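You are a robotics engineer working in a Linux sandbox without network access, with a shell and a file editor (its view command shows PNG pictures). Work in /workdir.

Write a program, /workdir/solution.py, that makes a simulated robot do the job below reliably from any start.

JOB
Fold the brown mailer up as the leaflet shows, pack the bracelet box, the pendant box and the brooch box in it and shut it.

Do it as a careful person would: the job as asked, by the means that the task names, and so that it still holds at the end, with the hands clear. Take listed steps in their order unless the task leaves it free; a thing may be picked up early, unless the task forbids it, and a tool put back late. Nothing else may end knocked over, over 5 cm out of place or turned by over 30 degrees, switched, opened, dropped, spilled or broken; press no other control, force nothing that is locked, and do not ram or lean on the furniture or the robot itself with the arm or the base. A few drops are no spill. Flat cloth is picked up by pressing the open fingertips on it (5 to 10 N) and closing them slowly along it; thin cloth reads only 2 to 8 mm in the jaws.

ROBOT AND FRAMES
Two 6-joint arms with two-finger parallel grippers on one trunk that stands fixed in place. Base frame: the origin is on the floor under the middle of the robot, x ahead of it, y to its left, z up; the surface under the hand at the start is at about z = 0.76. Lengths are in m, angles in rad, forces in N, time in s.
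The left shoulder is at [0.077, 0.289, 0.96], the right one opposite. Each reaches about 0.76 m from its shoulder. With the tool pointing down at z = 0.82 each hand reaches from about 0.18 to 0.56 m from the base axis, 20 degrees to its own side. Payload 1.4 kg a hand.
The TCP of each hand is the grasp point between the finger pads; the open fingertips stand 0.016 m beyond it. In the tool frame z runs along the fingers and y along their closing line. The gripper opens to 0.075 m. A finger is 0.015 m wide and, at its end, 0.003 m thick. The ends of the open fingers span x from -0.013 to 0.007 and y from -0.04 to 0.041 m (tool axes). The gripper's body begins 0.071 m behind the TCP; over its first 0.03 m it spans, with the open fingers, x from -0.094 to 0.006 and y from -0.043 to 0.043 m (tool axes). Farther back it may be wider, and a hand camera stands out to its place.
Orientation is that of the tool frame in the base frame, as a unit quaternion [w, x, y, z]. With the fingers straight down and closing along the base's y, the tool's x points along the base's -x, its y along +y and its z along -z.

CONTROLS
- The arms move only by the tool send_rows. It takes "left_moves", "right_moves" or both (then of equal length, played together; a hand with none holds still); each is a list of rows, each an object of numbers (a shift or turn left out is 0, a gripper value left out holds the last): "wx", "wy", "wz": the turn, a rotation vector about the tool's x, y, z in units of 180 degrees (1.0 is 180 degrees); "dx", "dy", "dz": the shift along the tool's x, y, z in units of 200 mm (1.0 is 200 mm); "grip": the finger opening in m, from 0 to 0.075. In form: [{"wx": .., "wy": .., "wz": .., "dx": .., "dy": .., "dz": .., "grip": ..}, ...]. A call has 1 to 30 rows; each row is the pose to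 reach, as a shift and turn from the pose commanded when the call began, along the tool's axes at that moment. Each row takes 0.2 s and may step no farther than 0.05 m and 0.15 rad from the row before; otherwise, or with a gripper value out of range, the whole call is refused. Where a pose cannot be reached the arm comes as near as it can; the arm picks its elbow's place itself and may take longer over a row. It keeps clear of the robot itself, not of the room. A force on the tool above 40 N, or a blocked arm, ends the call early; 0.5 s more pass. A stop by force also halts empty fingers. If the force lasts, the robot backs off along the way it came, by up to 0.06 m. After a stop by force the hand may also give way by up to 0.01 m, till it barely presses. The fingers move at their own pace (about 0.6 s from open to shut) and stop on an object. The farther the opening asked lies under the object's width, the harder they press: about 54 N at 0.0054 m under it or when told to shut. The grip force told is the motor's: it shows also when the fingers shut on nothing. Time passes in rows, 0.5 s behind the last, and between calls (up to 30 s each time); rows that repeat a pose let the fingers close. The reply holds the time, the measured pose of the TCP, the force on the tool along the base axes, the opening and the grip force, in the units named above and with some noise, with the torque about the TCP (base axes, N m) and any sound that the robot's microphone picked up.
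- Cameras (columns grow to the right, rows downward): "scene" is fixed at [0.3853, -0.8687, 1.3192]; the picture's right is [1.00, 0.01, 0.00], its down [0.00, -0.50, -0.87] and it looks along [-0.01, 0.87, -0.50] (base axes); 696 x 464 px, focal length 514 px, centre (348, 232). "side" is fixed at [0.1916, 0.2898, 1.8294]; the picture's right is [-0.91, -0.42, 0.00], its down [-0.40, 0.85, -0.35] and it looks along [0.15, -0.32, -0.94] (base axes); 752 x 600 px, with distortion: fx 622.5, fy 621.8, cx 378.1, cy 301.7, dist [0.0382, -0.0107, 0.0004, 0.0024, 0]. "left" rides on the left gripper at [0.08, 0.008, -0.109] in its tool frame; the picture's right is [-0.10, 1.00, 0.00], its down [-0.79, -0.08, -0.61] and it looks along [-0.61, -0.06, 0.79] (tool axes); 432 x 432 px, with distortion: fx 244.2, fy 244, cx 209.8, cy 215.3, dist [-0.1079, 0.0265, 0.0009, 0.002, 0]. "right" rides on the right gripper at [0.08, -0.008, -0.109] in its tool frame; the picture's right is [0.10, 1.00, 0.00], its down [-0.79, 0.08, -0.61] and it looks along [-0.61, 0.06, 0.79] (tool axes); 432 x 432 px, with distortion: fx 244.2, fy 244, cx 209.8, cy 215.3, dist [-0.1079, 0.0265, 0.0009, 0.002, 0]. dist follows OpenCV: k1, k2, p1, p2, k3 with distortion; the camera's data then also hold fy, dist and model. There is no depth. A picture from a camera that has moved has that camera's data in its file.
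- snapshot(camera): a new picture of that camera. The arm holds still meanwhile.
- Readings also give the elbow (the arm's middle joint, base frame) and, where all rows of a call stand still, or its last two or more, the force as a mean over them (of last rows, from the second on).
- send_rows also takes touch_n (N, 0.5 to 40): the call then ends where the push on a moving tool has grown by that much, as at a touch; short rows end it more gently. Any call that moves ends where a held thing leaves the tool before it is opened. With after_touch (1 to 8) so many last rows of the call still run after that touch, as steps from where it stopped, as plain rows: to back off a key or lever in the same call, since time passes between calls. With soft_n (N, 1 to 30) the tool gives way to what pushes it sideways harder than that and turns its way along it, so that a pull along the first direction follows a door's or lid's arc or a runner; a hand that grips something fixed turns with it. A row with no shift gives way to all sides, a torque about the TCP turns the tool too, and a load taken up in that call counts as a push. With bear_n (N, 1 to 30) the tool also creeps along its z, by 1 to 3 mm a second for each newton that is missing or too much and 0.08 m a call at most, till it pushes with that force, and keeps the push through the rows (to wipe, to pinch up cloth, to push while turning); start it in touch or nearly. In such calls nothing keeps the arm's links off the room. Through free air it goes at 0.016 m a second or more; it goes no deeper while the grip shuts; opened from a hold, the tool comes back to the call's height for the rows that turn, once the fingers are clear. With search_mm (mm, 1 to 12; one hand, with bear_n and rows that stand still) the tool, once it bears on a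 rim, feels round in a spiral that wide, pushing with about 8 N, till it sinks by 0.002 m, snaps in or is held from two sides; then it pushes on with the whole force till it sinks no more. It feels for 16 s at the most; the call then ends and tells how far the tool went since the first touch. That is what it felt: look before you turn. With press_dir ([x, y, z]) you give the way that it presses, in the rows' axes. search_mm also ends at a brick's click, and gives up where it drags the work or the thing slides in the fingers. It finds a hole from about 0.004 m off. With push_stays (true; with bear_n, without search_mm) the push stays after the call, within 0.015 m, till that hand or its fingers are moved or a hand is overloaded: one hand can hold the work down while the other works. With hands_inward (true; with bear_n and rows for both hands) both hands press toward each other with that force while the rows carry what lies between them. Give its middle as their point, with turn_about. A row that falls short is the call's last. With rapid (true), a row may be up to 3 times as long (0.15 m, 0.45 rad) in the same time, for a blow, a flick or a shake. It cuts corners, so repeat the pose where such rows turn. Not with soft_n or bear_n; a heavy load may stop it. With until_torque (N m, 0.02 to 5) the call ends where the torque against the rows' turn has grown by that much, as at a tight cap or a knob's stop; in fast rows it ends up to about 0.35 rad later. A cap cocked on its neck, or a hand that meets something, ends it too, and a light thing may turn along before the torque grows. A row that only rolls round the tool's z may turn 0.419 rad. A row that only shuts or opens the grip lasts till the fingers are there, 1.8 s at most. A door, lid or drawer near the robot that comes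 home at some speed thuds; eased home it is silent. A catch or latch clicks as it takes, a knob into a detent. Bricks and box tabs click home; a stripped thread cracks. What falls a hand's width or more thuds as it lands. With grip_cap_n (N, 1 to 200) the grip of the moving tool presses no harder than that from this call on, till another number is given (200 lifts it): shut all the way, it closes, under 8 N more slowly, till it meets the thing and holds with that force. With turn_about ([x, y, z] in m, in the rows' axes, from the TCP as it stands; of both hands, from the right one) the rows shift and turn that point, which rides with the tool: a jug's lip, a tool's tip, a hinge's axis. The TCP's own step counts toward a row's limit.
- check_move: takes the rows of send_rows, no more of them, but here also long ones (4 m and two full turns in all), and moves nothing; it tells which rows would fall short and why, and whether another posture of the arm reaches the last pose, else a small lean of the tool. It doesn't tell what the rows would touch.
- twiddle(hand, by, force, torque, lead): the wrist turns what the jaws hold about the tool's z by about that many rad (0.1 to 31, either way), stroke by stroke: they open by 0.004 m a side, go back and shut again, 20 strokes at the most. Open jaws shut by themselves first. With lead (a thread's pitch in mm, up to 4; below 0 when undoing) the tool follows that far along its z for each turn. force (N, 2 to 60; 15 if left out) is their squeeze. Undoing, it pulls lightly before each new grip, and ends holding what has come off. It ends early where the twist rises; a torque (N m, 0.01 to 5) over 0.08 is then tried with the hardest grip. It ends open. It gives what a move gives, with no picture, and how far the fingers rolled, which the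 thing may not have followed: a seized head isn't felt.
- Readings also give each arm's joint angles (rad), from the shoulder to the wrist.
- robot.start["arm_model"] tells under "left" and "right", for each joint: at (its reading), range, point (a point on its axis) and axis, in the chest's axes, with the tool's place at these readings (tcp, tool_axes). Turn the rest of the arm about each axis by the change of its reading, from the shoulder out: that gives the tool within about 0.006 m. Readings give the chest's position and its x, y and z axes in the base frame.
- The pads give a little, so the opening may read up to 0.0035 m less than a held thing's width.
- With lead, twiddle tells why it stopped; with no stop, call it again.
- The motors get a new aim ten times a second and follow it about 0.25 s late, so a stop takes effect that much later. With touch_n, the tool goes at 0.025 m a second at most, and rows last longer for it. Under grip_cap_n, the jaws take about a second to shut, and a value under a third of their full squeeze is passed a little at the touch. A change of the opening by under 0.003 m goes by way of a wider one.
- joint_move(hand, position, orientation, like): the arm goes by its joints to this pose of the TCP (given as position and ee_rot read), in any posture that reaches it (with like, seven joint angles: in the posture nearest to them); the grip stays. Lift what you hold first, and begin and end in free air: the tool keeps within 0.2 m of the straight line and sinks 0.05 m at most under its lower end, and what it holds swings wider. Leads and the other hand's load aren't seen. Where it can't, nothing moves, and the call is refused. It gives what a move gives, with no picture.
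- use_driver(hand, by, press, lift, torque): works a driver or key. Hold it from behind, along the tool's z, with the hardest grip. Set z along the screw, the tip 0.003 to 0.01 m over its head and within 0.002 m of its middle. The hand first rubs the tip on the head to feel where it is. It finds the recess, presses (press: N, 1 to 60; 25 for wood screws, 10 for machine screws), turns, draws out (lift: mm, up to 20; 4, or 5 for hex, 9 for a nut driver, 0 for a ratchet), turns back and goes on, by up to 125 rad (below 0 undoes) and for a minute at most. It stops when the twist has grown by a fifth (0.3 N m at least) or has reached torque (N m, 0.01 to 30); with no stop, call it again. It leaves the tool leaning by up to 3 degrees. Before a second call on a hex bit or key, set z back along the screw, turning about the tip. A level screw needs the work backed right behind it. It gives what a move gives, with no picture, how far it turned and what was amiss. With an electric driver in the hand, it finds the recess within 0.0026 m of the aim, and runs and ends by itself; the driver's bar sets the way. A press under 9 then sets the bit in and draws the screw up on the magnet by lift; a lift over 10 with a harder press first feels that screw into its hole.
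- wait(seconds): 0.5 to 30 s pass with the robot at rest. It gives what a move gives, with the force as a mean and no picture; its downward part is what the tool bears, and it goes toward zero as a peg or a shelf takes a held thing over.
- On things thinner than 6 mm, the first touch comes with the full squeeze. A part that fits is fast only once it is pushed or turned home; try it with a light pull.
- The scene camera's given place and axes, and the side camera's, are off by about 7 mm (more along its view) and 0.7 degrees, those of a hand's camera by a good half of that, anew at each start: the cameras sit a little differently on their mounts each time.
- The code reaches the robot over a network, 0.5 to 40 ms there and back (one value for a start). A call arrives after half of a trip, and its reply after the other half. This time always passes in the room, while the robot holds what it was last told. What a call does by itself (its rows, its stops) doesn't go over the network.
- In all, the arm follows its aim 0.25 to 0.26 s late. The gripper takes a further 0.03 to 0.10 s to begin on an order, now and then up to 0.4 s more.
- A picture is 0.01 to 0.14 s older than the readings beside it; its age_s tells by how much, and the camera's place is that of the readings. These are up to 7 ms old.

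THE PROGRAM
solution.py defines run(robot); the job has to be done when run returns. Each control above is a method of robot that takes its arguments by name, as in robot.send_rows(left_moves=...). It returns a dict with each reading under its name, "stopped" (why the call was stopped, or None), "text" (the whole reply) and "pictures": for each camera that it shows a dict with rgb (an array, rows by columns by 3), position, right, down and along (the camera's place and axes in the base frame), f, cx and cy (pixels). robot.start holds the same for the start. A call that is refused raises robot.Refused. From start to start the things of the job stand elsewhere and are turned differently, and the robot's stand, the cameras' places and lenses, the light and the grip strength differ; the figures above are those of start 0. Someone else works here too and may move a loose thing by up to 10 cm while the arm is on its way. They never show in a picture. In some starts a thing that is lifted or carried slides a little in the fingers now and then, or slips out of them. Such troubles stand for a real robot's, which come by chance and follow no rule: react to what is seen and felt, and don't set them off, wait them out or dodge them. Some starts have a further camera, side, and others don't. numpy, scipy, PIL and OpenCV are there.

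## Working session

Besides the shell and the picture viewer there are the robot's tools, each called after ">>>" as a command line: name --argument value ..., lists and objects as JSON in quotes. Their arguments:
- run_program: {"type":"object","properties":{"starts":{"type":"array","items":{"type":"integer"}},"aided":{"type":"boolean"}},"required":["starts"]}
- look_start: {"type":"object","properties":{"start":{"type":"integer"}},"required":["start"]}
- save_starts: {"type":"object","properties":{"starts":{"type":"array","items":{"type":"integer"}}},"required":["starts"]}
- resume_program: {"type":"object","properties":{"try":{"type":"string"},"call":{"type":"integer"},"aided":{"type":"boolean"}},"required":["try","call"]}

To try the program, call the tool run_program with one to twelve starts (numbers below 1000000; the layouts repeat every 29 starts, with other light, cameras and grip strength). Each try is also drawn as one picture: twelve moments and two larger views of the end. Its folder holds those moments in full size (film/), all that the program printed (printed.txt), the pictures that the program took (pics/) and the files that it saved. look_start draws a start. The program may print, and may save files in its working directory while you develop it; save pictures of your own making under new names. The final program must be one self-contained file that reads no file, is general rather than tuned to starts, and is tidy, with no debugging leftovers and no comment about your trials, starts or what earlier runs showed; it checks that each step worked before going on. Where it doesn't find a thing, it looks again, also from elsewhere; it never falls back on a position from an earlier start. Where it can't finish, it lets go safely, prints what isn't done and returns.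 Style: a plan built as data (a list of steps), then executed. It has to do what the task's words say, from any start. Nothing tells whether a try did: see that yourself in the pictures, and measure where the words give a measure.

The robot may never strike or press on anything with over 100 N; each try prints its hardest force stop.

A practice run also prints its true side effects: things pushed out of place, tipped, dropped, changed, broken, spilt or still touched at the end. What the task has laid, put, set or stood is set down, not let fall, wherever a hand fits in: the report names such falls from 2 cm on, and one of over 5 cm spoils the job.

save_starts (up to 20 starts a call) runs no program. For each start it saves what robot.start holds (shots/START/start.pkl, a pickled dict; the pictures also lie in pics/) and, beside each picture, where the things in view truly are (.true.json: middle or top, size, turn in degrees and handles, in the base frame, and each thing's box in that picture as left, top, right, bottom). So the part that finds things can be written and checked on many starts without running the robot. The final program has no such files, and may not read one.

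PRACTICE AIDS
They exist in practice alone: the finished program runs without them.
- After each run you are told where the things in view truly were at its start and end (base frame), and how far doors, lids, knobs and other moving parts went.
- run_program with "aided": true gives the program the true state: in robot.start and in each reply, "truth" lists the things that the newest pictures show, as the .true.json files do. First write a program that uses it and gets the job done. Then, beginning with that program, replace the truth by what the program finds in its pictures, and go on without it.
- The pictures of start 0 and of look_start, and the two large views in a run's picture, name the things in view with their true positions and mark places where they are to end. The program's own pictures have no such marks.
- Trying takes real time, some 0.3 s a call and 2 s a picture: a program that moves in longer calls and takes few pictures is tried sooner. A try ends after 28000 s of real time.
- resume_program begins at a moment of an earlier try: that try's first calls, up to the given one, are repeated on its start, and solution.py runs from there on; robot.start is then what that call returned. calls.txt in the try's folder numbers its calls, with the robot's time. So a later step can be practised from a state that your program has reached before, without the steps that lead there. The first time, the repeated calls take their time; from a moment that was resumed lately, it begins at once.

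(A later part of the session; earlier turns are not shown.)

```bash
cd /workdir; cat src/d_motion.py
```

```text
# ---------------------------------------------------------------- moving without bumping into things

ROW_TIME = 0.2
NOWHERE = np.array([3000.0, 0, 0])
ROBOT_BODY = [((-150, -470, 800), (165, 470, 858)), ((-40, -40, 850), (40, 40, 1600)),
              ((10, 250, 850), (125, 350, 1000)), ((10, -350, 850), (125, -250, 1000))]
BOX_SIZES = {"bracelet box": (150, 42, 19), "pendant box": (80, 54, 19), "brooch box": (54, 54, 19)}


def tight(room, least, plenty):
    """0 where there is plenty of room, 1 where there is just enough, and more below that."""
    return np.maximum((plenty - room) / (plenty - least), 0) ** 2


def pointing(roll, lean, towards):
    """Tool axes: fingers down, rolled, and with the wrist leaning towards that compass direction."""
    return turn(spin(turn(EZ, towards), EY), lean) @ turn(EZ, roll) @ DOWN


def tip_at(R, point, tip=TIP):
    return pose(R, point - spin(R, tip))


@dataclass
class Stroke:
    """The ways in which a hand could make one movement; poses and forces are in the mailer's frame."""
    side: str
    poses: np.ndarray  # ways x moments x 4 x 4
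    cost: np.ndarray
    gaps: np.ndarray = 0.0
    forces: np.ndarray = 0.0
    angles: dict = field(default_factory=dict)
    touches: tuple = ()
    shifts: np.ndarray = field(default_factory=pose)  # where the mailer has got to at each moment

    def __post_init__(self):
        moments = self.poses.shape[-3]
        self.shifts = np.broadcast_to(self.shifts, (moments, 4, 4))
        self.gaps = np.broadcast_to(self.gaps, moments).astype(float)
        self.forces = np.broadcast_to(self.forces, (moments, 3)).astype(float)

    def way(self, index):
        return replace(self, poses=self.poses[index], cost=self.cost[index])

    def after(self, moment):
        return Stroke(self.side, self.poses[moment:], self.cost, self.gaps[moment:], self.forces[moment:])


class Rig:
    """The two arms and what is known about the things around them."""

    def __init__(self, robot):
        self.robot = robot
        self.reply = robot.start
        self.arms = {side: Arm(side) for side in SIGN}
        self.random = np.random.default_rng(0)
        self.place = NOWHERE
        self.angles = {name: 0.0 for name in PANELS if name != "floor"}
        self.boxes = {}
        self.carried = {}
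        self.clicks = 0
        for side in SIGN:
            self.take_readings_as_aim(side)

    @property
    def frame(self):
        return placed(*self.place)

    def read_pose(self, side):
        w, x, y, z = self.reply[f"{side}_ee_rot"]
        return pose(Rotation.from_quat([x, y, z, w]).as_matrix(), np.multiply(self.reply[f"{side}_position"], 1000))

    def read_joints(self, side):
        return self.arms[side].ik(self.read_pose(side))

    def read_force(self, side):
        """The push of that hand on its work, in the mailer's axes."""
        return -spin(inv(self.frame), self.reply.get(f"{side}_mean force", self.reply[f"{side}_force"]))

    def read_gap(self, side):
        return self.reply[f"{side}_opening"] * 1000

    def hand(self, side):
        """Where that hand is, in the mailer's frame."""
        return inv(self.frame) @ self.arms[side].true(self.read_joints(side))

    def take_readings_as_aim(self, side):
        arm = self.arms[side]
        arm.aim, arm.force = self.read_pose(side), np.zeros(3)
        arm.pose = arm.true(self.read_joints(side))

    def wait(self, seconds):
        self.hear(self.robot.wait(seconds=seconds))

    def hear(self, reply):
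        self.reply = reply
        self.clicks += str(reply.get("heard")).count("click")

    def play(self, tracks, rest=0, **options):
        """Sends rows of motor angles and finger gaps for one or both arms, splitting rows that are too long."""
        pieces, rows = 1, {}
        for side, (q, gaps) in tracks.items():
            arm = self.arms[side]
            q = np.r_[[arm.ik(arm.aim)], np.clip(q, JOINT_LOW + .004, JOINT_HIGH - .004)]
            steps = inv(arm.fk(q[:-1])) @ arm.fk(q[1:])
            pieces = np.maximum(pieces, np.maximum(norm(steps[:, :3, 3]) / 48, norm(rotvec(steps[:, :3, :3])) / .144))
            rows[side] = np.c_[q, np.r_[arm.gap, gaps]]
        ends = np.r_[0, np.cumsum(np.ceil(pieces))]
        order = np.arange(1, ends[-1] + rest + 1)
        while len(order):
            part, moves = np.array_split(order, -(-len(order) // 30))[0], {}
            for side in tracks:
                arm = self.arms[side]
                *q, gaps = (np.interp(part, ends, column) for column in rows[side].T)
                aims = arm.fk(np.transpose(q))
                steps = inv(arm.aim) @ aims
                table = np.c_[rotvec(steps[:, :3, :3]) / np.pi, steps[:, :3, 3] / 200, np.clip(gaps / 1000, 0, .075)]
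                moves[f"{side}_moves"] = [dict(zip(("wx", "wy", "wz", "dx", "dy", "dz", "grip"), row))
                                          for row in table.tolist()]
                arm.aim, arm.gap = aims[-1], gaps[-1]
            order = order[self.send(list(tracks), len(part), **moves, **options):]

    def send(self, sides, count, **arguments):
        """Gives the number of rows that are done; card that brushes past the fingers is no reason to give up."""
        try:
            self.hear(self.robot.send_rows(**arguments))
            stop, short = self.reply["stopped"], any("out of reach" in key for key in self.reply)
        except self.robot.Refused as refusal:
            stop, short = str(refusal), True
        if short:
            for side in sides:
                self.settle(side)
        if stop: self.note(f"STOP {stop[:70]} {self.reply['left_force']} {self.reply['right_force']}")
        if stop and "left the tool" in stop and not (short or self.carried):
            pressing = {side: (arm.ik(arm.aim)[None], np.array([arm.gap]))
                        for side, arm in self.arms.items() if side not in sides}
            for side, arm in self.arms.items():
                arm.aim = self.read_pose(side)
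            if pressing:
                self.play(pressing)
            return max(int(stop.split()[3]) - 1, 0)
        if stop or short:
            for side in SIGN:
                self.take_readings_as_aim(side)
            raise Failed(f"an arm was stopped: {stop or 'out of reach'}")
        return count

    def settle(self, side):
        """Makes the arm's aim the place where it is, after a move was cut short."""
        try:
            self.reply = self.robot.joint_move(hand=side, position=list(self.reply[f"{side}_position"]),
                                               orientation=list(self.reply[f"{side}_ee_rot"]))
        except self.robot.Refused:
            pass
        self.take_readings_as_aim(side)

    def glide(self, goals, speed=60, rest=0, **options):
        """Moves hands in step through (poses, gaps, forces) given in the mailer's frame."""
        keys, spans = {}, 1e-3
        for side, (poses, gaps, forces) in goals.items():
            arm = self.arms[side]
            poses = np.concatenate([[arm.pose], self.frame @ np.reshape(poses, (-1, 4, 4))])
            gaps = np.r_[arm.gap, np.broadcast_to(arm.gap if gaps is None else gaps, len(poses) - 1)]
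            forces = np.r_[[arm.force], np.broadcast_to(spin(self.frame, forces), (len(poses) - 1, 3))]
            aims = arm.fk(arm.motor(poses, forces))
            steps = inv(aims[:-1]) @ aims[1:]
            spans = np.maximum(spans, np.max([norm(steps[:, :3, 3]) / speed, norm(rotvec(steps[:, :3, :3])) / .55,
                                              np.abs(np.diff(gaps)) / 60], 0))
            keys[side] = poses, gaps, forces
        times = np.r_[0, np.cumsum(spans)]
        at = np.interp(np.linspace(0, times[-1], int(times[-1] / ROW_TIME) + 2)[1:], times, np.arange(len(times)))
        i = np.minimum(at.astype(int), len(spans) - 1)
        share = (at - i)[:, None]
        tracks = {}
        for side, (poses, gaps, forces) in keys.items():
            arm = self.arms[side]
            steps = inv(poses[i]) @ poses[i + 1]
            dense = poses[i] @ pose(rot(rotvec(steps[:, :3, :3]) * share), steps[:, :3, 3] * share)
            tracks[side] = (arm.motor(dense, forces[i] + (forces[i + 1] - forces[i]) * share),
                            np.interp(at, np.arange(len(gaps)), gaps))
            arm.pose, arm.force = poses[-1], forces[-1]
        self.play(tracks, rest, **options)

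    def move(self, side, poses, gaps=None, forces=(0, 0, 0), **options):
        self.glide({side: (poses, gaps, forces)}, **options)

    def follow(self, stroke, part, **options):
        self.move(stroke.side, stroke.poses[part], stroke.gaps[part], stroke.forces[part], **options)

    def grip(self, side, gap, squeeze=200):
        arm = self.arms[side]
        self.play({side: (arm.ik(arm.aim)[None], np.array([gap], float))}, rest=3, grip_cap_n=squeeze)

    def crowding(self, side, poses, gaps, angles=None, touches=(), shifts=np.eye(4), spare=0):
        """How cramped a hand is at each of its poses (base frame), and the balls that cover its arm there."""
        balls = self.arms[side].balls(poses, gaps)
        local = put(inv(self.frame @ shifts)[..., None, :, :], balls)
        angles = {**self.angles, **(angles or {})}
        loose = np.concatenate([card_distance(local[..., :FINGERS, :], angles, touches),
                                card_distance(local[..., FINGERS:, :], angles)], -1)
        for name, where in self.boxes.items():
            if name not in touches:
                half = np.divide(BOX_SIZES[name], 2)
                loose = np.minimum(loose, box_distance(put(inv(where), balls), -half, half))
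        low = local[..., 2] - BALL_RADII
        if "table" in touches:
            low = low[..., FINGER_ENDS:]
        return (self.near_body(balls) + tight(low.min(-1), 3, 8 + spare)
                + tight((loose - BALL_RADII).min(-1), 2, 8 + spare)), balls

    @staticmethod
    def near_body(balls):
        return tight((np.min([box_distance(balls, *box) for box in ROBOT_BODY], 0) - BALL_RADII).min(-1), 14, 26)

    @staticmethod
    def elbowing(balls, others):
        balls, others = np.float32(balls - (400, 0, TABLE)), np.float32(others - (400, 0, TABLE))
        square = ((balls ** 2).sum(-1)[..., :, None] + (others ** 2).sum(-1)[..., None, :]
                  - 2 * balls @ np.swapaxes(others, -1, -2))
        apart = np.sqrt(np.maximum(square, 0)) - np.float32(BALL_RADII[:, None] + BALL_RADII)
        return tight(apart.min((-1, -2)), 18, 35)

    def rate(self, stroke, keep=60):
        """The best ways of a stroke: their numbers, how cramped they are and the balls that they sweep."""
        moments = stroke.poses.shape[1]
        some = np.unique(np.linspace(0, moments - 1, min(moments, 14)).round().astype(int))
        poses = self.frame @ stroke.poses[:, some]
        arm = self.arms[stroke.side]
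        q = arm.motor(poses, spin(self.frame, stroke.forces[some]))
        strain = tight(joint_room(q).min(1), .02, .14)
        ways = np.argsort(stroke.cost + strain)[:8 * keep]
        angles = {name: a[some] if np.size(a) == moments > 1 else a for name, a in stroke.angles.items()}
        crowding, balls = self.crowding(stroke.side, poses[ways], stroke.gaps[some], angles, stroke.touches, stroke.shifts[some])
        aimed = arm.balls(arm.fk(q[ways, ::2]), stroke.gaps[some][::2])
        cramp = strain[ways] + crowding.max(1) + self.near_body(aimed).max(1)
        balls = np.concatenate([balls, aimed], 1)
        best = np.argsort(stroke.cost[ways] + cramp)[:keep]
        return ways[best], cramp[best], balls[best]

    def choose(self, first, *others, limit=4.0):
        """Picks a way for a stroke of one hand and for the strokes that the other hand makes meanwhile."""
        ways, cramp, balls = self.rate(first)
        total, picks = first.cost[ways] + cramp, []
        for stroke in others:
            its_ways, its_cramp, its_balls = self.rate(stroke, 30)
            pair = its_cramp + np.array([self.elbowing(its_balls[:, :, None], b).max((1, 2)) for b in balls])
            best = (pair + stroke.cost[its_ways]).argmin(1)
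            pair = pair[np.arange(len(ways)), best]
            total, cramp = total + pair + stroke.cost[its_ways[best]], np.maximum(cramp, pair)
            picks.append(its_ways[best])
        best = total.argmin()
        self.cramp = cramp[best], total[best]
        if cramp[best] > limit:
            raise Failed("there is no room for the hands")
        return [first.way(ways[best])] + [stroke.way(pick[best]) for stroke, pick in zip(others, picks)]

    def travel(self, side, goal, gap, rest=0):
        """Takes a hand through free air to a pose in the mailer's frame, round whatever is in the way."""
        arm, other = self.arms[side], self.arms[OTHER[side]]
        goal = self.frame @ goal
        low, high = JOINT_LOW + .01, JOINT_HIGH - .01
        start, end = arm.ik(arm.aim), np.clip(arm.motor(goal), low, high)
        others = other.balls(other.pose, other.gap)

        def route(bows, share):
            waves = np.sin(np.pi * share[:, None] * np.arange(1, 5))
            return np.clip(start + (end - start) * share[:, None] + waves @ bows, low, high)

        def opening(share):
            return np.interp(share, (.25, .75), (arm.gap, gap))

        share = np.linspace(0, 1, 26)
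        bows, spread = np.zeros((4, 6)), np.array([.25, .25, .25, .3, .3, .2]) / np.arange(1, 5)[:, None]
        for attempt in range(24):
            tries = bows + self.random.normal(size=(24, 4, 6)) * spread * np.linspace(0, 1, 24)[:, None, None] ** 2
            q = route(tries if attempt else tries[:1], share)
            poses = arm.true(q)
            cramp, balls = self.crowding(side, poses, opening(share), spare=16)
            cramp += self.elbowing(balls, others) + self.load_crowding(side, poses) + tight(joint_room(q), 0, .05)
            cramp = np.sqrt(cramp)
            excused = np.maximum(cramp[:, :1] - 6 * share, cramp[:, -1:] - 6 * share[::-1])
            worst = np.maximum(cramp - np.maximum(excused, 0), 0)
            best = (worst.max(1) + worst.mean(1) + .2 * norm(np.diff(q, axis=1)).sum(1)).argmin()
            bows = tries[best]
            if worst[best].max() < .15 + .03 * attempt:
                break
        if worst[best].max() > 1:
            raise Failed(f"there is no free way for the {side} hand")
        share = np.linspace(0, 1, 200)
        q = route(bows, share)
        steps = inv(arm.fk(q[:-1])) @ arm.fk(q[1:])
        spans = np.max([norm(steps[:, :3, 3]) / 220, norm(rotvec(steps[:, :3, :3])) / .68,
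                        np.abs(np.diff(q, axis=0)).max(1) / .9], 0)
        times = np.r_[0, np.cumsum(spans + 1e-3)]
        share = np.interp(np.linspace(0, times[-1], int(times[-1] / ROW_TIME) + 2)[1:], times, share)
        arm.pose, arm.force = goal, np.zeros(3)
        self.play({side: (route(bows, share), opening(share))}, rest)

    def load_crowding(self, side, poses):
        """How near a carried box comes to the card, the table and the robot."""
        if side not in self.carried:
            return 0
        name, held = self.carried[side]
        corners = choices((-.5, -.25, 0, .25, .5), (-.5, .5), (-.5,)).T * BOX_SIZES[name]
        points = put((poses @ held)[..., None, :, :], corners)
        room = np.min([card_distance(put(inv(self.frame), points), self.angles), points[..., 2] - TABLE - 20,
                       box_distance(points, *ROBOT_BODY[0])], 0)
        return tight(room.min(-1), 8, 30)

    def begin(self, stroke):
        self.travel(stroke.side, stroke.poses[0], stroke.gaps[0])

    def feel_down(self, side, target, depth=7):
        """Lowers the fingertips until they bear on something; gives how far above the target that was."""
        self.move(side, pose(p=6 * EZ) @ target, rest=2)
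        idle = np.clip(self.read_force(side)[2], -1, 1)
        for height in np.arange(0, -depth, -1.5):
            self.move(side, pose(p=height * EZ) @ target, rest=2)
            if idle - self.read_force(side)[2] > 2.2:
                return self.hand(side)[2, 3] - target[2, 3]
        raise Failed(f"the {side} hand feels nothing under it")

    def press(self, hold, force, sideways=0):
        """Sets the fingertips on the card and presses it to the table."""
        side, target = hold.side, hold.poses[0]
        self.travel(side, target @ pose(p=-35 * EZ), hold.gaps[0])
        height = self.feel_down(side, target, 14)
        hold.poses = pose(p=height * EZ) @ hold.poses
        hold.forces[0] = -.6 * force * EZ
        self.bear(hold, 0, -force * EZ + sideways)

    def bear(self, stroke, moment, force):
        """Corrects a stroke's push at one moment until the arm feels that force."""
        for _ in range(5):
            self.follow(stroke, moment, speed=40, rest=2)
            missing = force - self.read_force(stroke.side)
            if abs(missing[2]) < 2 and norm(missing[:2]) < 1.5:
                break
            stroke.forces[moment] += np.clip(.8 * missing, -6, 6)

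    def let_go(self, *holds):
        self.glide({hold.side: (hold.poses[-1], None, (0, 0, 0)) for hold in holds}, rest=1)
        self.glide({hold.side: ([pose(p=6 * EZ) @ hold.poses[-1], hold.poses[-1] @ pose(p=-35 * EZ)], None, (0, 0, 0))
                    for hold in holds})
```

```bash
cd /workdir; cat src/f_strokes.py
```

```text
# ---------------------------------------------------------------- movements that fold card

HOLD = 19  # N with which one hand pins the card to the table


def compass(vector):
    return np.degrees(np.arctan2(vector[1], vector[0]))


def swung(strokes, angles):
    """All the angles that the card goes through in these strokes."""
    return {name: np.concatenate([np.resize(stroke.angles.get(name, angles[name]), len(stroke.gaps)) for stroke in strokes])
            for stroke in strokes for name in stroke.angles}


def holding(side, spots, swings=(), on=("floor",)):
    """Shut fingertips standing on the card, clear of all that swings about meanwhile."""
    spot, roll, lean, towards = choices(range(len(spots)), range(-135, 181, 45), (0, 15, 28, 40, 50, 58), range(0, 360, 20))
    wanted = (lean > 0) | (towards == 0)
    spot, roll, lean, towards = spot[wanted].astype(int), roll[wanted], lean[wanted], towards[wanted]
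    points = np.c_[np.array(spots)[spot], CARD + 2.5 * np.sin(np.radians(lean))]
    return Stroke(side, tip_at(pointing(roll, lean, towards), points)[:, None], (lean / 70) ** 2 + .1 * spot,
                  forces=-HOLD * EZ, angles=dict(swings), touches=(*on, "table"))


def dragging(side, shifts):
    """Shut fingertips stand on the card and take it along."""
    spots = np.array([(-52, 170), (0, 240), (52, 170), (0, 170), (0, 135)]) * (1, SIGN[side])
    stand = holding(side, spots, on=("floor", *side_swings(side, 0, 0)))
    return Stroke(side, shifts @ stand.poses, stand.cost, forces=-10 * EZ, touches=stand.touches, shifts=shifts)


def facing(name, flip, tilt, slant=0.0, yaw=0.0):
    """Tool axes with the fingers closing across a flat panel's edge and the wrist tilted outwards."""
    panel = PANELS[name]
    return (turn(EZ, yaw) @ turn(panel.axis, -np.asarray(tilt)) @ turn(panel.out, slant)
            @ turn(EZ, compass(panel.axis) + flip) @ DOWN)


def on_face(name, swings, radii, along, proud=CARD / 2):
    """Points on a panel's outer face while the card swings."""
    return put(panel_frames(swings)[name], PANELS[name].point(radii, along) - np.multiply.outer(proud, EZ))


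def riding(name, swings, radii, along, flip, yaw):
    """Poses of a hand whose fingers lie along both faces of a panel while the card swings."""
    return panel_frames(swings)[name] @ tip_at(facing(name, flip, 90, yaw=yaw), PANELS[name].point(radii, along), PAD)


def prying(side, name, along, swings, radii, pushes):
    """The pad of one open finger catches a flat panel's cut edge, lifts it and goes on along its outer face."""
    panel, gap = PANELS[name], 50
    beyond, heights, tilts = np.array([(6, 35, 6), (6, 0, 6), (0, 0, 6), (0, 2, 10), (0, 4, 28)]).T
    edge = panel.point(panel.length + beyond, along) + np.outer(heights - CARD / 2, EZ)
    points = on_face(name, swings, radii, along)
    flip, slant, tilt = choices((0, 180), range(-30, 31, 10), (42, 35, 28, 23))[..., None]
    risen = np.maximum.accumulate(points[:, 2])
    tilts = np.minimum(np.r_[tilts, np.interp(risen, (10, 18, 40, 65), (34, 42, 42, 28))], tilt)
    axes = facing(name, flip, tilts, slant)
    finger = TIP + np.outer(np.sign(axes[:, 0, :, 1] @ panel.out) * gap / 2, EY)
    forces = -np.outer(np.r_[0, 0, [pushes[0]] * 3, pushes], panel.out)
    forces[1:3, 2] = -1.5, -2
    cost = ((42 - tilt) / 28) ** 2 + (slant / 25) ** 2
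    return Stroke(side, tip_at(axes, np.r_[edge, points], finger[:, None]), cost[:, 0], gap, forces,
                  {name: np.r_[0 * heights, angles] for name, angles in swings.items()}, (name, "table"))


def front_raising(side):
    """Pries the front wall up and folds it far enough over to spring back upright."""
    wall = np.array([8, 15, 22, 30, 38, 50, 65, 80, 100, 122, 140, 156])
    stroke = prying(side, "front wall", 35 * SIGN[side], {"front wall": wall}, np.interp(wall, (38, 72), (70, 59)),
                    np.interp(wall, (35, 65, 140), (7.5, 4, 2.5)))
    stroke.forces[-2:, 2] = -6, -15
    return stroke


def wing_creasing(side):
    """Pries a lid wing up far enough for its edge to stay well off the table."""
    name, wing = f"{side} lid wing", np.array([9, 17, 26, 36, 46, 57])
    return prying(side, name, 216, {name: wing}, 61, np.interp(wing, (30, 57), (7, 3)))


def back_raising(side, angles):
    """Grips a creased wing and by it folds the back wall over and the lid back."""
    name, wing = f"{side} lid wing", angles[f"{side} lid wing"]
    wall, lid, wing, radii, gaps, pushes = np.array([
        (0, 0, wing, 110, 40, 0), (0, 0, wing, 76, 30, 0), (0, 0, wing, 50, 12, 0),
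        (12, 7, wing, 50, 0, 1.2), (35, 7, 20, 50, 0, 1.2), (60, 7, 15, 50, 0, 1.2), (85, 3, 15, 50, 0, 2),
        (105, -12, 10, 50, 0, 3), (125, -30, 5, 50, 0, 4), (140, -44, 0, 50, 0, 6), (154, -57, 0, 50, 0, 12),
        (135, -40, 0, 50, 0, 3), (115, -18, -6, 50, 0, 0), (88, 26, -14, 50, 0, -4),
        (95, -8, 0, 50, 0, 0), (95, -8, 0, 50, 36, 0), (95, -8, 4, 95, 36, 0)]).T
    swings = {"back wall": wall, "lid": lid, name: wing}
    flip, first, last = choices((0, 180), range(-40, 41, 10), range(-60, 1, 10))[..., None]
    yaw = SIGN[side] * (first + (last - first) * np.minimum(np.maximum.accumulate(wall) / 85, 1))
    forces = spin(panel_frames(swings)["back wall"], EZ) * pushes[:, None]
    return Stroke(side, riding(name, swings, radii, 212, flip, yaw), (np.abs(first - last) / 30 + ((last + 25) / 50) ** 2)[:, 0],
                  gaps, forces, swings, (name, "lid", "table"))


def side_swings(side, outer, over):
    return {f"{side} outer wall": outer, f"{side} wall top": over / 2, f"{side} inner wall": over / 2}


def side_raising(side):
    """Pries a side flap up, stands its outer wall against the ears and bends the inner wall over them."""
    outer, over = np.array([(2, 4), (4, 7), (7, 11), (12, 18), (20, 22), (35, 22), (55, 20), (72, 18), (88, 18),
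                            (88, 45), (88, 75), (88, 105)], float).T
    return prying(side, f"{side} inner wall", -6, side_swings(side, outer, over), np.interp(outer + over, (38, 72), (67.5, 52)),
                  np.interp(outer + over, (11, 45, 110, 180), (6, 2.5, 1.5, 0)))


def side_rolling(side, angles):
    """One finger rolls the inner wall down while the other backs the outer wall, until they pinch both."""
    s, name = SIGN[side], f"{side} inner wall"
    outer, over = angles[f"{side} outer wall"], angles[f"{side} wall top"] + angles[name]
    outer = np.r_[outer - 8, np.linspace(outer - 8, 90, 4), [90] * 8]
    over = np.r_[[over] * 4, np.linspace(over + 10, 180, 9)]
    swings = side_swings(side, outer, over)
    points = on_face(name, swings, np.interp(over, (110, 150), (32, 67)), 0, CARD / 2 + 1.5)
    points[0] += 15 * s * EY + 15 * EZ
    points[:, 2] = np.maximum(points[:, 2], 10.5)
    gaps = np.clip(108.2 + np.interp(over, (110, 150), (9, 0)) - s * points[:, 1], 9, WIDE)
    gaps[:gaps.argmax()] = gaps.max()
    flip, slant, tilt = choices((0, 180), range(-30, 31, 5), (10, 20))[..., None]
    axes = facing(name, flip, tilt * np.interp(over, (110, 165), (1, 0)), slant)
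    finger = np.zeros(axes.shape[:-1]) + 14.5 * EZ
    finger[..., 1] = -s * np.sign(axes[..., 1, 1]) * (gaps / 2 + 1.5)
    cost = (slant / 30) ** 2 + (20 - tilt) / 30
    return Stroke(side, tip_at(axes, points, finger), cost[:, 0], gaps, 0, swings,
                  (*swings, f"{side} front ear", f"{side} back ear"))


def ear_folding(side, end, angles):
    """Shut fingers swing an ear far inwards; they push low down, so that its wall is not bent back."""
    name, ahead = f"{side} {end} ear", 1 if end == "back" else -1
    start = angles[name] - 26
    swing = np.r_[start, np.linspace(start, 153, 13)]
    radii, heights = np.interp(swing, (-60, 0), (62, 46)), np.interp(swing, (-30, 30, 90), (22, 18, 11))
    frames = panel_frames({**angles, name: swing})[name]
    points = put(frames, PANELS[name].point(radii, ahead * (65 + heights[:, None])) - 3 * EZ)
    points[:, 2] = np.maximum(points[:, 2], 11)
    roll, lean, first, more = choices(range(-150, 181, 15), (20, 30, 40, 50, 60), range(-45, 16, 15), (0, 25))[..., None]
    towards = SIGN[side] * (90 + ahead * (first + more * np.interp(swing, (0, 120), (0, 1))))
    poses = tip_at(pointing(roll, lean, towards), points)
    poses[:, 0] = poses[:, 0] @ pose(p=-60 * EZ)
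    pushed = np.r_[[angles[name]] * 2, (swing + np.interp(swing, (0, 90), (40, 12)))[2:]]
    return Stroke(side, poses, (((lean - 30) / 40) ** 2 + ((first + 30) / 60) ** 2 + (25 - more) / 200)[:, 0], 0,
                  spin(frames, EZ) * np.r_[0, 0, [1.2] * 12][:, None], {name: pushed}, ("table",))


def wall_holding(side, swings=()):
    """The fingers come down over the finished side wall and grip it."""
    flip, yaw, along = choices((0, 180), range(-50, 51, 10), (-25, -40, -5))[..., None]
    name = f"{side} outer wall"
    poses = pose(p=-3.4 * SIGN[side] * EY) @ riding(name, {name: 90}, 60, along[..., None], flip, yaw) @ pose(p=np.outer((-60, 0), EZ))
    return Stroke(side, poses, ((yaw / 50) ** 2 + np.abs(along + 25) / 100)[:, 0], 34,
                  touches=(*side_swings(side, 0, 0), f"{side} front ear", f"{side} back ear"))


def flap_folding(side, angles, back=-35):
    """Grips the tuck flap by a corner, twists it far over and then draws the lid upright by it."""
    name, lid, flap = "tuck flap", angles["lid"], angles["tuck flap"]
    flap = np.r_[flap, flap, np.linspace(flap, 130, 7), 100, 72, 65, 72, 72, 72]
    swings = {"lid": np.r_[lid, lid, np.linspace(lid, back, 7), -10, 15, 30, 3, 3, 3], name: flap}
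    flip, yaw = choices((0, 180), range(0, 121, 5))[..., None]
    along = np.interp(yaw, (0, 60), (58, 72))[..., None] * SIGN[side]
    poses = riding(name, {**angles, **swings}, 42, along, flip, yaw * SIGN[side])
    poses[:, [0, -1]] = poses[:, [0, -1]] @ pose(p=-50 * EZ)
    return Stroke(side, poses, ((yaw[:, 0] - 60) / 60) ** 2, np.r_[45, 45, [0] * 11, 35, 35], 0, swings, (name,))


def wing_rolling(side, angles):
    """One finger swings a lid wing round while the other stays behind the lid, until they pinch both."""
    name, panel = f"{side} lid wing", PANELS[f"{side} lid wing"]
    wing = np.r_[angles[name] - 20, np.linspace(angles[name] - 20, 168, 13)]
    swings = {"lid": angles["lid"] + np.interp(wing, (0, 20, 90), (0, 14, 0)), name: wing}
    points = put(panel.fold(wing), panel.point(44, 203) - 3 * EZ)
    points[0] += 40 * panel.out
    gaps = np.maximum(points[:, 2] - 1.5 + np.interp(wing, (100, 140), (10, 0)), 0)
    flip, yaw = choices((0, 180), range(-60, 11, 5))[..., None]
    axes = facing(name, flip, 90, yaw=yaw * SIGN[side] + 0 * wing)
    finger = np.zeros(axes.shape[:-1]) + (3, 0, 14.5)
    finger[..., 1] = np.sign(axes[..., 2, 1]) * (gaps / 2 + 1.5)
    poses = panel_frames({**angles, **swings})["lid"] @ tip_at(axes, points, finger)
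    return Stroke(side, poses, (yaw[:, 0] / 50) ** 2, gaps, 0, swings, (name, "lid"))


def lid_shutting(side, angles):
    """One finger curls the tuck flap under while the other lowers the lid, until the flap is behind the front wall."""
    start, flap = angles["lid"], angles["tuck flap"]
    lid = np.r_[[start] * 4, np.linspace(start, 68, 7)]
    flap = np.r_[flap - 15, np.linspace(flap - 15, 113, 4), [113] * 6]
    swings = {"lid": lid, "tuck flap": flap}
    flip, slant, first, last = choices((0, 180), range(-40, 41, 10), (0, -10, -20), (30, 20, 40))[..., None]
    tilts = start + first + (last - start - first) * (lid - start) / (68 - start)
    axes = facing("front wall", flip, tilts, slant)
    frames = panel_frames({**angles, **swings})["lid"]
    points = on_face("tuck flap", {**angles, **swings}, 38, 20 * SIGN[side], 3)
    depth = put(inv(frames), points)[:, 2] - 1.5 + np.interp(flap, (100, 113), (10, 0))
    points[0] += 25 * EZ
    gaps = depth / np.cos(np.radians(lid - tilts[0]))
    gaps[:gaps.argmax()] = gaps.max()
    finger = np.zeros(axes.shape[:-1]) + 14.5 * EZ
    finger[..., 1] = -np.sign(axes[..., 0, 1]) * (gaps / 2 + 1.5)
    cost = (slant / 35) ** 2 + ((first + 20) / 40) ** 2 + ((last - 30) / 25) ** 2
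    return Stroke(side, tip_at(axes, points, finger), cost[:, 0], gaps, 0, swings, tuple(swings))
```

```bash
cd /workdir; cat src/g_job.py; cat dev/harness.py dev/flow1.py dev/mk.sh dev/o.sh dev/why.py
```

```text
# ---------------------------------------------------------------- the job

class Job(Watcher):
    CAP = 200
    def note(self, *a): pass

    def peek(self, *a): pass

    def trace_follow(self, stroke, cuts, **options):
        for first, last in zip(cuts, [*cuts[1:], None]):
            self.follow(stroke, slice(first, last), **options)
            self.note(f"m{last}", stroke.side, stroke.poses[first:last][-1])

    def drag(self, station):
        way = station - self.place
        way /= max(1, norm(way[:2]) / 150, abs(way[2]) / 35)
        shifts = inv(self.frame) @ placed(*(self.place + np.outer(np.linspace(0, 1.15, 6), way)).T)
        holds = self.choose(*(dragging(side, shifts) for side in SIGN))
        lengths = [norm(np.ptp(put(hold.poses, TIP), axis=0)) for hold in holds]
        for hold, force in zip(holds, 4 + 9 * np.divide(lengths, max(lengths))):
            self.press(hold, force)
            hold.forces = hold.forces[0] + .42 * force * unit(np.gradient(put(hold.poses, TIP), axis=0))
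        self.glide({hold.side: (hold.poses, None, hold.forces) for hold in holds}, rest=2)
        self.let_go(*holds)
        self.place = self.place + way
        self.note("dragged")

    def pry(self, hold, stroke):
        """Lifts an edge a little and lets it sink gently, so that it stays proud of the table for the finger to get under."""
        side, inward = stroke.side, unit(stroke.forces[3])
        self.press(hold, HOLD, -3 * inward)
        self.begin(stroke)
        height = self.feel_down(side, stroke.poses[1], 12)
        stroke = replace(stroke, poses=pose(p=height * EZ) @ stroke.poses)

        def along_edge(speed, *rows):
            out, up, push, bear = np.transpose(rows)
            self.move(side, pose(p=np.outer(up, EZ) - np.outer(out, inward)) @ stroke.poses[2],
                      forces=np.outer(push, inward) - np.outer(bear, EZ), speed=speed)

        along_edge(20, (5, 0, 0, 1.5), (0, 0, 2.5, 2), (0, 0, 4.5, 2))
        along_edge(8, (0, 1, 2.5, 0), (0, 4, 2, 0), (0, 8, 0, 0), (3, 8, 0, 0))
        self.note(f"nick {height:.1f}")
        along_edge(20, (5, 3, 0, 0), (5, 0, 0, 1.5), (0, 0, 2.5, 2), (0, 0, 7, 2))
        self.follow(stroke, slice(3, 9), speed=25)
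        self.note("pry", side, stroke.poses[8])
        return stroke.after(8)

    def expect_card_in(self, side):
        if self.read_gap(side) < 1:
            raise Failed(f"the {side} hand has no card between its fingers")

    def sweep(self, stroke, dwell=5):
        self.begin(stroke)
        self.follow(stroke, slice(1, None))
        self.wait(dwell)
        self.note("top", stroke.side, stroke.poses[-1])
        self.move(stroke.side, stroke.poses[:6:-1])

    def crease_wing(self, side="left"):
        name, pry = f"{side} lid wing", wing_creasing(side)
        spots = [(x, y * SIGN[side]) for x in (170, 150, 115, 90, 50) for y in (0, -40)]
        hold, pry = self.choose(holding(OTHER[side], spots, on=("lid", "back wall", "floor")), pry)
        caught = self.pry(hold, pry)
        self.follow(caught, slice(1, None), speed=40, rest=10)
        self.note("creased", side, caught.poses[-1])
        self.move(side, pose(p=np.outer((0, 20, 20), PANELS[name].out) + np.outer((0, 0, 25), EZ)) @ caught.poses[0])
        self.angles[name] = 22
        self.let_go(hold)
        self.note("off")

    def back_wall(self, side="left"):
        name, lift = f"{side} lid wing", back_raising(side, self.angles)
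        spots = [(x, y * SIGN[side]) for y in (0, -40) for x in (-28, -38, -48)]
        hold, lift = self.choose(holding(OTHER[side], spots, lift.angles), lift)
        self.begin(lift)
        self.press(hold, 12)
        self.follow(lift, slice(1, 3), speed=50)
        self.grip(side, 0, 25)
        self.note("grip", side, lift.poses[2])
        self.expect_card_in(side)
        self.follow(lift, slice(3, 7), speed=50)
        self.note("m6", side, lift.poses[6])
        lift.forces[7:] += np.clip(lift.forces[6] - self.read_force(side), -6, 6)
        self.follow(lift, slice(7, 10), speed=50)
        self.grip(side, 0)
        self.note("m9", side, lift.poses[9])
        self.expect_card_in(side)
        self.bear(lift, 10, (-1, 0, -15))
        self.wait(5)
        self.note("top", side, lift.poses[10])
        self.follow(lift, slice(11, 14), speed=50, rest=8)
        self.note("back", side, lift.poses[13])
        self.follow(lift, slice(14, None))
        self.note("off")
        self.let_go(hold)
        self.angles.update({"back wall": 90, "lid": -10, name: 0, "left back ear": -30, "right back ear": -30})

    def front_wall(self, side="left"):
        pry = front_raising(side)
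        spots = [(x, y * SIGN[side]) for y in (0, -20, -50) for x in (28, 40)]
        hold, pry = self.choose(holding(OTHER[side], spots, pry.angles), pry)
        caught = self.pry(hold, pry)
        self.follow(caught, slice(1, -1), speed=40, rest=1)
        if self.read_force(side)[2] > -3:
            raise Failed("the front wall slipped off the finger")
        self.bear(caught, -1, (3, 0, -20))
        self.wait(5)
        self.note("top", side, caught.poses[-1])
        self.move(side, [*caught.poses[:3:-1], pose(p=30 * EZ) @ caught.poses[4]])
        self.note("off")
        self.let_go(hold)
        self.angles.update({"front wall": 92, "left front ear": -30, "right front ear": -30})

    def ears(self, side):
        s = SIGN[side]
        sweeps = [ear_folding(side, end, self.angles) for end in ("back", "front")]
        hold, *sweeps = self.choose(holding(OTHER[side], [(x, -145 * s) for x in (0, -20)], on=(f"{OTHER[side]} outer wall",)), *sweeps)
        self.press(hold, 14)
        for sweep in sweeps:
            self.sweep(sweep, 4)
            self.move(side, sweep.poses[7] @ pose(p=-60 * EZ))
            self.note("off")
            self.angles.update(dict.fromkeys(sweep.angles, 88))
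        self.let_go(hold)

    def side_wall(self, side):
        s = SIGN[side]
        strokes = side_raising(side), side_rolling(side, side_swings(side, 35, 45))
        spots = [(x, -y * s) for y in (30, 55, 75) for x in (0, -20)]
        hold, pry, _ = self.choose(holding(OTHER[side], spots, swung(strokes, self.angles)), *strokes)
        caught = self.pry(hold, pry)
        self.trace_follow(caught, (1,), speed=50)
        self.wait(4)
        self.move(side, caught.poses[:0:-1])
        self.truelook(())
        roll, = self.choose(side_rolling(side, self.angles))
        self.begin(roll)
        self.clicks = 0
        self.trace_follow(roll, (1, 11), speed=40)
        self.grip(side, 0)
        self.seat_tabs(side, roll.poses[-1])
        self.let_go(hold)
        self.angles.update(side_swings(side, 90, 180))

    def seat_tabs(self, side, astride):
        """Strokes a side wall downwards in a light pinch, which sinks its tabs into their slots, and presses it home."""
        for _ in range(2):
            self.grip(side, 20)
            self.move(side, pose(p=16 * EZ) @ astride)
            self.grip(side, 0, 5)
            self.move(side, pose(p=3 * EZ) @ astride, forces=-7 * EZ, speed=12, rest=1)
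            self.note("slid", side)
            self.move(side, pose(p=6 * EZ) @ astride)
            if self.clicks >= 2:
                break
        self.grip(side, 28)
        self.move(side, pose(p=[(0, -2 * SIGN[side], up) for up in (80, 80, 66)]) @ astride, (28, 0, 0))
        self.move(side, pose(p=(0, -2 * SIGN[side], 65)) @ astride, forces=-18 * EZ, speed=20, rest=4)
        self.note("seat", side)
        self.move(side, pose(p=[(0, -2 * SIGN[side], up) for up in (66, 90)]) @ astride)
import os
os.environ['OMP_NUM_THREADS']=os.environ['OPENBLAS_NUM_THREADS']='1'
import sys,pickle,time,traceback,copy
import sol
from sol import *
np.set_printoptions(precision=1,suppress=True,linewidth=200)
CEN={'floor':(0,0),'front wall':(-101.8,0),'back wall':(102.2,0),'lid':(202.2,0)}
for sd,s in SIGN.items():
    for k,v in {'front ear':(-100.8,135),'back ear':(100.8,135),'outer wall':(0,144),'wall top':(0,182.9),'inner wall':(0,221.2),'lid wing':(203.6,123.8)}.items(): CEN[f'{sd} {k}']=(v[0],v[1]*s)
def pr(*a): print(' '.join(' '.join(map(str,a)).replace('[ ','[').split()).replace('. ',' ').replace('.]',']').replace(' ]',']').replace('-0 ','0 ').replace('-0]','0]'))
def short(k): return ''.join(w[0] for w in k.split())
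def describe(T):
    z=T[:3,2];lean=np.degrees(np.arccos(-z[2]));tw=compass(-z);R=turn(spin(turn(EZ,tw),EY),-lean)@T[:3,:3]
    return f"r{compass(-R[:,0]):.0f} l{lean:.0f} t{tw:.0f} @{put(T,TIP).round().astype(int)}"
def tdict(r): return {(t['name'].replace('brown mailer ','') if t['name']!='brown mailer' else 'floor'):t for t in r.get('truth') or []}
def tplace(T,ang,guess):
    F=panel_frames(ang);K=[k for k in T if k in CEN]
    if not K: return np.array(guess,float),0
    P=np.array([put(F[k],np.r_[CEN[k],1.4]) for k in K]);Q=np.array([T[k]['centre'] for k in K])*1000
    r=least_squares(lambda x:np.r_[(put(placed(*x),P)-Q).ravel(),(x[2]-guess[2])*.01],guess,loss='soft_l1');return r.x,np.abs(r.fun).max()
class Spy:
    gauge=np.eye(4)
    def __init__(s,robot,n=0):
        s.r=robot;s.start=robot.start;s.Refused=robot.Refused;s.n=n;s.ang={};s.T={};s.take(robot.start)
    def take(s,r):
        if r.get('truth'): s.T={k:{**t,'centre':put(s.gauge,np.array(t['centre'])*1000)/1000,'yaw':t.get('yaw',0)+compass(s.gauge[:,0])} for k,t in tdict(r).items() if 'centre' in t};s.ang.update({k:t['now'] for k,t in s.T.items() if 'now' in t})
        for l in r.get('text','').split('\n'):
            if l and not l.startswith(('left','right','chest','clock','stopped in','truth')) and not r.get('pictures'): print('   TEXT',s.n,l[:100],[k for k in r if not k.startswith(('left','right','chest'))])
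    def __getattr__(s,name):
        def f(**k):
            r=getattr(s.r,name)(**k);s.n+=1;s.take(r);return r
        return f
class Dev(Job):
    def __init__(s,robot,resume=None):
        sys.stdout=open('out.txt','w',buffering=1);s.log=[];s.t0=time.time();s.shown={}
        (Rig if resume else Job).__init__(s,Spy(robot))
        if resume:
            d,n=resume;st=pickle.load(open(f'/workdir/runs/{d}/state{n}.pkl','rb'));s.robot.n=n;s.robot.ang={**st.pop('ang'),**s.robot.ang};s.__dict__.update(st);s.robot.gauge=s.gauge;s.robot.take(robot.start)
            if abs(s.reply['clock']-robot.start['clock'])>1 and robot.start['clock']>0:
                a,_=min(pickle.load(open(f'/workdir/runs/{d}/trace.pkl','rb')),key=lambda e:abs(e[1]['clock']-robot.start['clock']));s.reply=robot.start
                for h,arm in s.arms.items(): arm.aim=a[h];arm.pose=arm.true(arm.ik(a[h]));arm.gap=s.read_gap(h)
    def ready(s):
        """calibrates, or takes the calibration that an earlier run made on this start"""
        st=s.robot.start;s.key='%.4f_%.4f'%tuple(st['pictures']['scene']['position'][:2]);path=f'/workdir/dev/cal/{s.key}.pkl'
        s.number=int(os.getcwd().split('start')[-1])
        if os.path.exists(path):
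            c=pickle.load(open(path,'rb'));s.place=c['place'];s.scene_pose=c['scene'];s.gauge=c['gauge']
            for h in SIGN: s.arms[h].trim=c[h];s.take_readings_as_aim(h)
        else:
            s.find_blank();pr('found',s.place);s.survey()
            true=np.load('/workdir/dev/poses.npy')[s.number%29]*[1000,1000,57.296]+[0,0,.11];s.gauge=placed(*s.place)@inv(placed(*true));pr('place',s.place,'error',s.place-true)
            for h in SIGN: pr(h,(s.arms[h].trim-TRIM_MEAN)/(TRIM_SPREAD+1e-9))
            pickle.dump(dict(place=s.place,scene=s.scene_pose,gauge=s.gauge,number=s.number,**{h:s.arms[h].trim for h in SIGN}),open(path,'wb'))
        s.robot.gauge=s.gauge;import common;np.set_printoptions(precision=1,suppress=True,linewidth=200)
        s.robot.take({'truth':list(common.load(s.number%29)[1].values())});s.trueboxes(s.robot.T)
    def view(s,cam):
        v=Job.view(s,cam);s.log.append(dict(cam=cam,tag='view',n=s.robot.n,view=copy.copy(v),truth=s.robot.T,ang=dict(s.robot.ang),place=s.place,angles=dict(s.angles)));return v
    def save(s,tag=''):
        st={k:v for k,v in s.__dict__.items() if k not in('robot','log','t0','shown')};st['ang']=s.robot.ang
        pickle.dump(st,open(f'state{s.robot.n}.pkl','wb'));print(f'== state {s.robot.n} {tag} clock {s.reply["clock"]:.0f} real {time.time()-s.t0:.0f}')
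    def snap(s,cam,tag=''):
        if cam=='side':
            if 'side' in s.robot.start['pictures']: s.robot.snapshot(camera=cam)
        else: s.view(cam)
    def trueboxes(s,T):
        for k in BOX_SIZES:
            if k in T: s.boxes[k]=pose(turn(EZ,T[k]['yaw']+(90 if T[k]['size'][1]>T[k]['size'][0]+.005 else 0)),np.array(T[k]['centre'])*1000)
    def peek(s,cam): s.snap(cam,'peek')
    def truelook(s,cams=('side','scene')):
        for c in cams: s.snap(c,'look')
        s.trueboxes(s.robot.T);s.angles.update(s.robot.ang);s.place,e=tplace(s.robot.T,s.robot.ang,s.place);s.note('look')
    def look(s,*a,**k):
        for h in SIGN: s.stand_by(h)
        s.truelook(('left','right','scene'))
    def note(s,tag,side=None,want=None):
        R=s.robot;p,e=tplace(R.T,R.ang,s.place);d=inv(s.frame)@placed(*p);o=f'{R.n} {tag}'
        if side:
            tip=put(s.hand(side),TIP);o+=f' {side[0]} tip{tip.round()} F{s.read_force(side).round()}'+(f' gap {s.read_gap(side):.1f}' if abs(s.read_gap(side)-s.arms[side].gap)>1.5 or tag.startswith('grip') else '')
            if want is not None: o+=f' lag{tip-put(want,TIP)}'
        ch={short(k):v for k,v in R.ang.items() if abs(v-s.shown.get(k,0))>.7};s.shown.update({k:v for k,v in R.ang.items() if short(k) in ch})
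        pr(o,' '.join(f'{k}={v}' for k,v in ch.items()),(f'off{np.r_[d[:2,3],p[2]-s.place[2]]}' if np.abs(np.r_[d[:2,3],2*(p[2]-s.place[2])]).max()>1 else '')+(f' e{e:.0f}' if e>2 else '')+(f' TILT {R.T["floor"]["tilt"]}' if R.T.get('floor',{}).get('tilt') else ''))
    def choose(s,*a,**k):
        o=Job.choose(s,*a,**k)
        if sys._getframe(1).f_code.co_name!='stand_by': print('  plan %.2f %.2f'%s.cramp,' | '.join(x.side[0]+' '+describe(x.poses[min(1,len(x.poses)-1)]) for x in o))
        return o
    def play(s,*a,**k):
        try: Job.play(s,*a,**k)
        finally: s.trace.append(({h:s.arms[h].aim for h in SIGN},{k:v for k,v in s.reply.items() if k not in('pictures','truth','text')}))
    trace=[]
    def do(s,f):
        try: f()
        except Failed as e: print('FAILED',s.robot.n,str(e)[:110],[f.name for f in traceback.extract_tb(e.__traceback__)][2:5])
        except Exception: traceback.print_exc(file=sys.stdout,limit=-3)
        print(f'end clock {s.reply["clock"]:.0f} real {time.time()-s.t0:.0f} cpu {time.process_time():.0f}')
        pickle.dump(s.log,open('log.pkl','wb'));pickle.dump(s.trace,open('trace.pkl','wb'))
    def show(s): pr(s.place,' '.join(f'{short(k)}={v:.0f}' for k,v in s.angles.items() if abs(v)>2))
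    def need(s,*c):
        for k,lo,hi in c:
            if not lo<=s.angles[k]<=hi and not os.getcwd().startswith('/tmp'): raise Failed(f'{k} is {s.angles[k]}')
import sys; sys.path.insert(0,'/workdir/dev')
from harness import *
def run(robot):
    j=Dev(robot)
    def go(st):
        for _ in range(3):
            w=st-j.place
            if norm(w[:2])<18 and abs(w[2])<4: return
            j.drag(np.array(st,float));j.look()
    def f():
        j.ready()
        for h in SIGN: j.park(h)
        go((368,135,23))
        j.crease_wing();j.back_wall();j.look();j.save('back')
        go((420,140,-3))
        j.front_wall();j.look();j.save('front')
        for h in SIGN: j.ears(h);j.look()
        j.save('ears')
        for e in ('back','front'):
            if j.angles[e+' wall']<0: j.right_wall(e);j.look()
        j.save('right')
        for h in SIGN: j.side_wall(h);j.look();j.save('side')
    j.do(f)
# usage: mk.sh rundir state <<body
{ echo "import sys; sys.path.insert(0,'/workdir/dev')
from harness import *
def run(robot):
    j=Dev(robot,('$1',$2))
    def f():"; sed 's/^/        /'; echo "    j.do(f)"; } > /workdir/solution.py; sh /workdir/dev/build.sh
sh /workdir/dev/outs.sh "${1:-.}" ${2:-170} | grep -v 'look$' | grep -v '  plan 0.[0-4]'
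from harness import *
import common
np.set_printoptions(precision=1,suppress=True,linewidth=200)
def rig(d,n):
    class R: start=common.load(0)[0]
    j=Rig(R());st=pickle.load(open(f'/workdir/runs/{d}/state{n}.pkl','rb'));j.__dict__.update(st);return j
def why(j,st,top=1):
    ways,cr,_=j.rate(st)
    for w,c in list(zip(ways,cr))[:top]:
        s=st.way(w);arm=j.arms[s.side];P=j.frame@s.poses;q=arm.motor(P,spin(j.frame,s.forces))
        room=np.minimum(q-JOINT_LOW,JOINT_HIGH-q);m,k=np.unravel_index(room.argmin(),room.shape)
        o=f'cramp {c:.2f} cost {s.cost:.2f} {describe(s.poses[min(1,len(P)-1)])} -> {describe(s.poses[-1])} joint{k} m{m} {room.min():.2f}'
        B=arm.balls(P,s.gaps);L=put(inv(j.frame),B);A={**j.angles,**s.angles}
        for name in PANELS:
            d=card_distance(L,A,[p for p in PANELS if p!=name])-BALL_RADII
            if name in s.touches: d[...,:FINGERS]=99
            m,k=np.unravel_index(d.argmin(),d.shape)
            if d.min()<6: o+=f' | {short(name)} m{m} b{k} {d.min():.0f}'
        pr(o,'body %.1f'%j.near_body(B).max())
```

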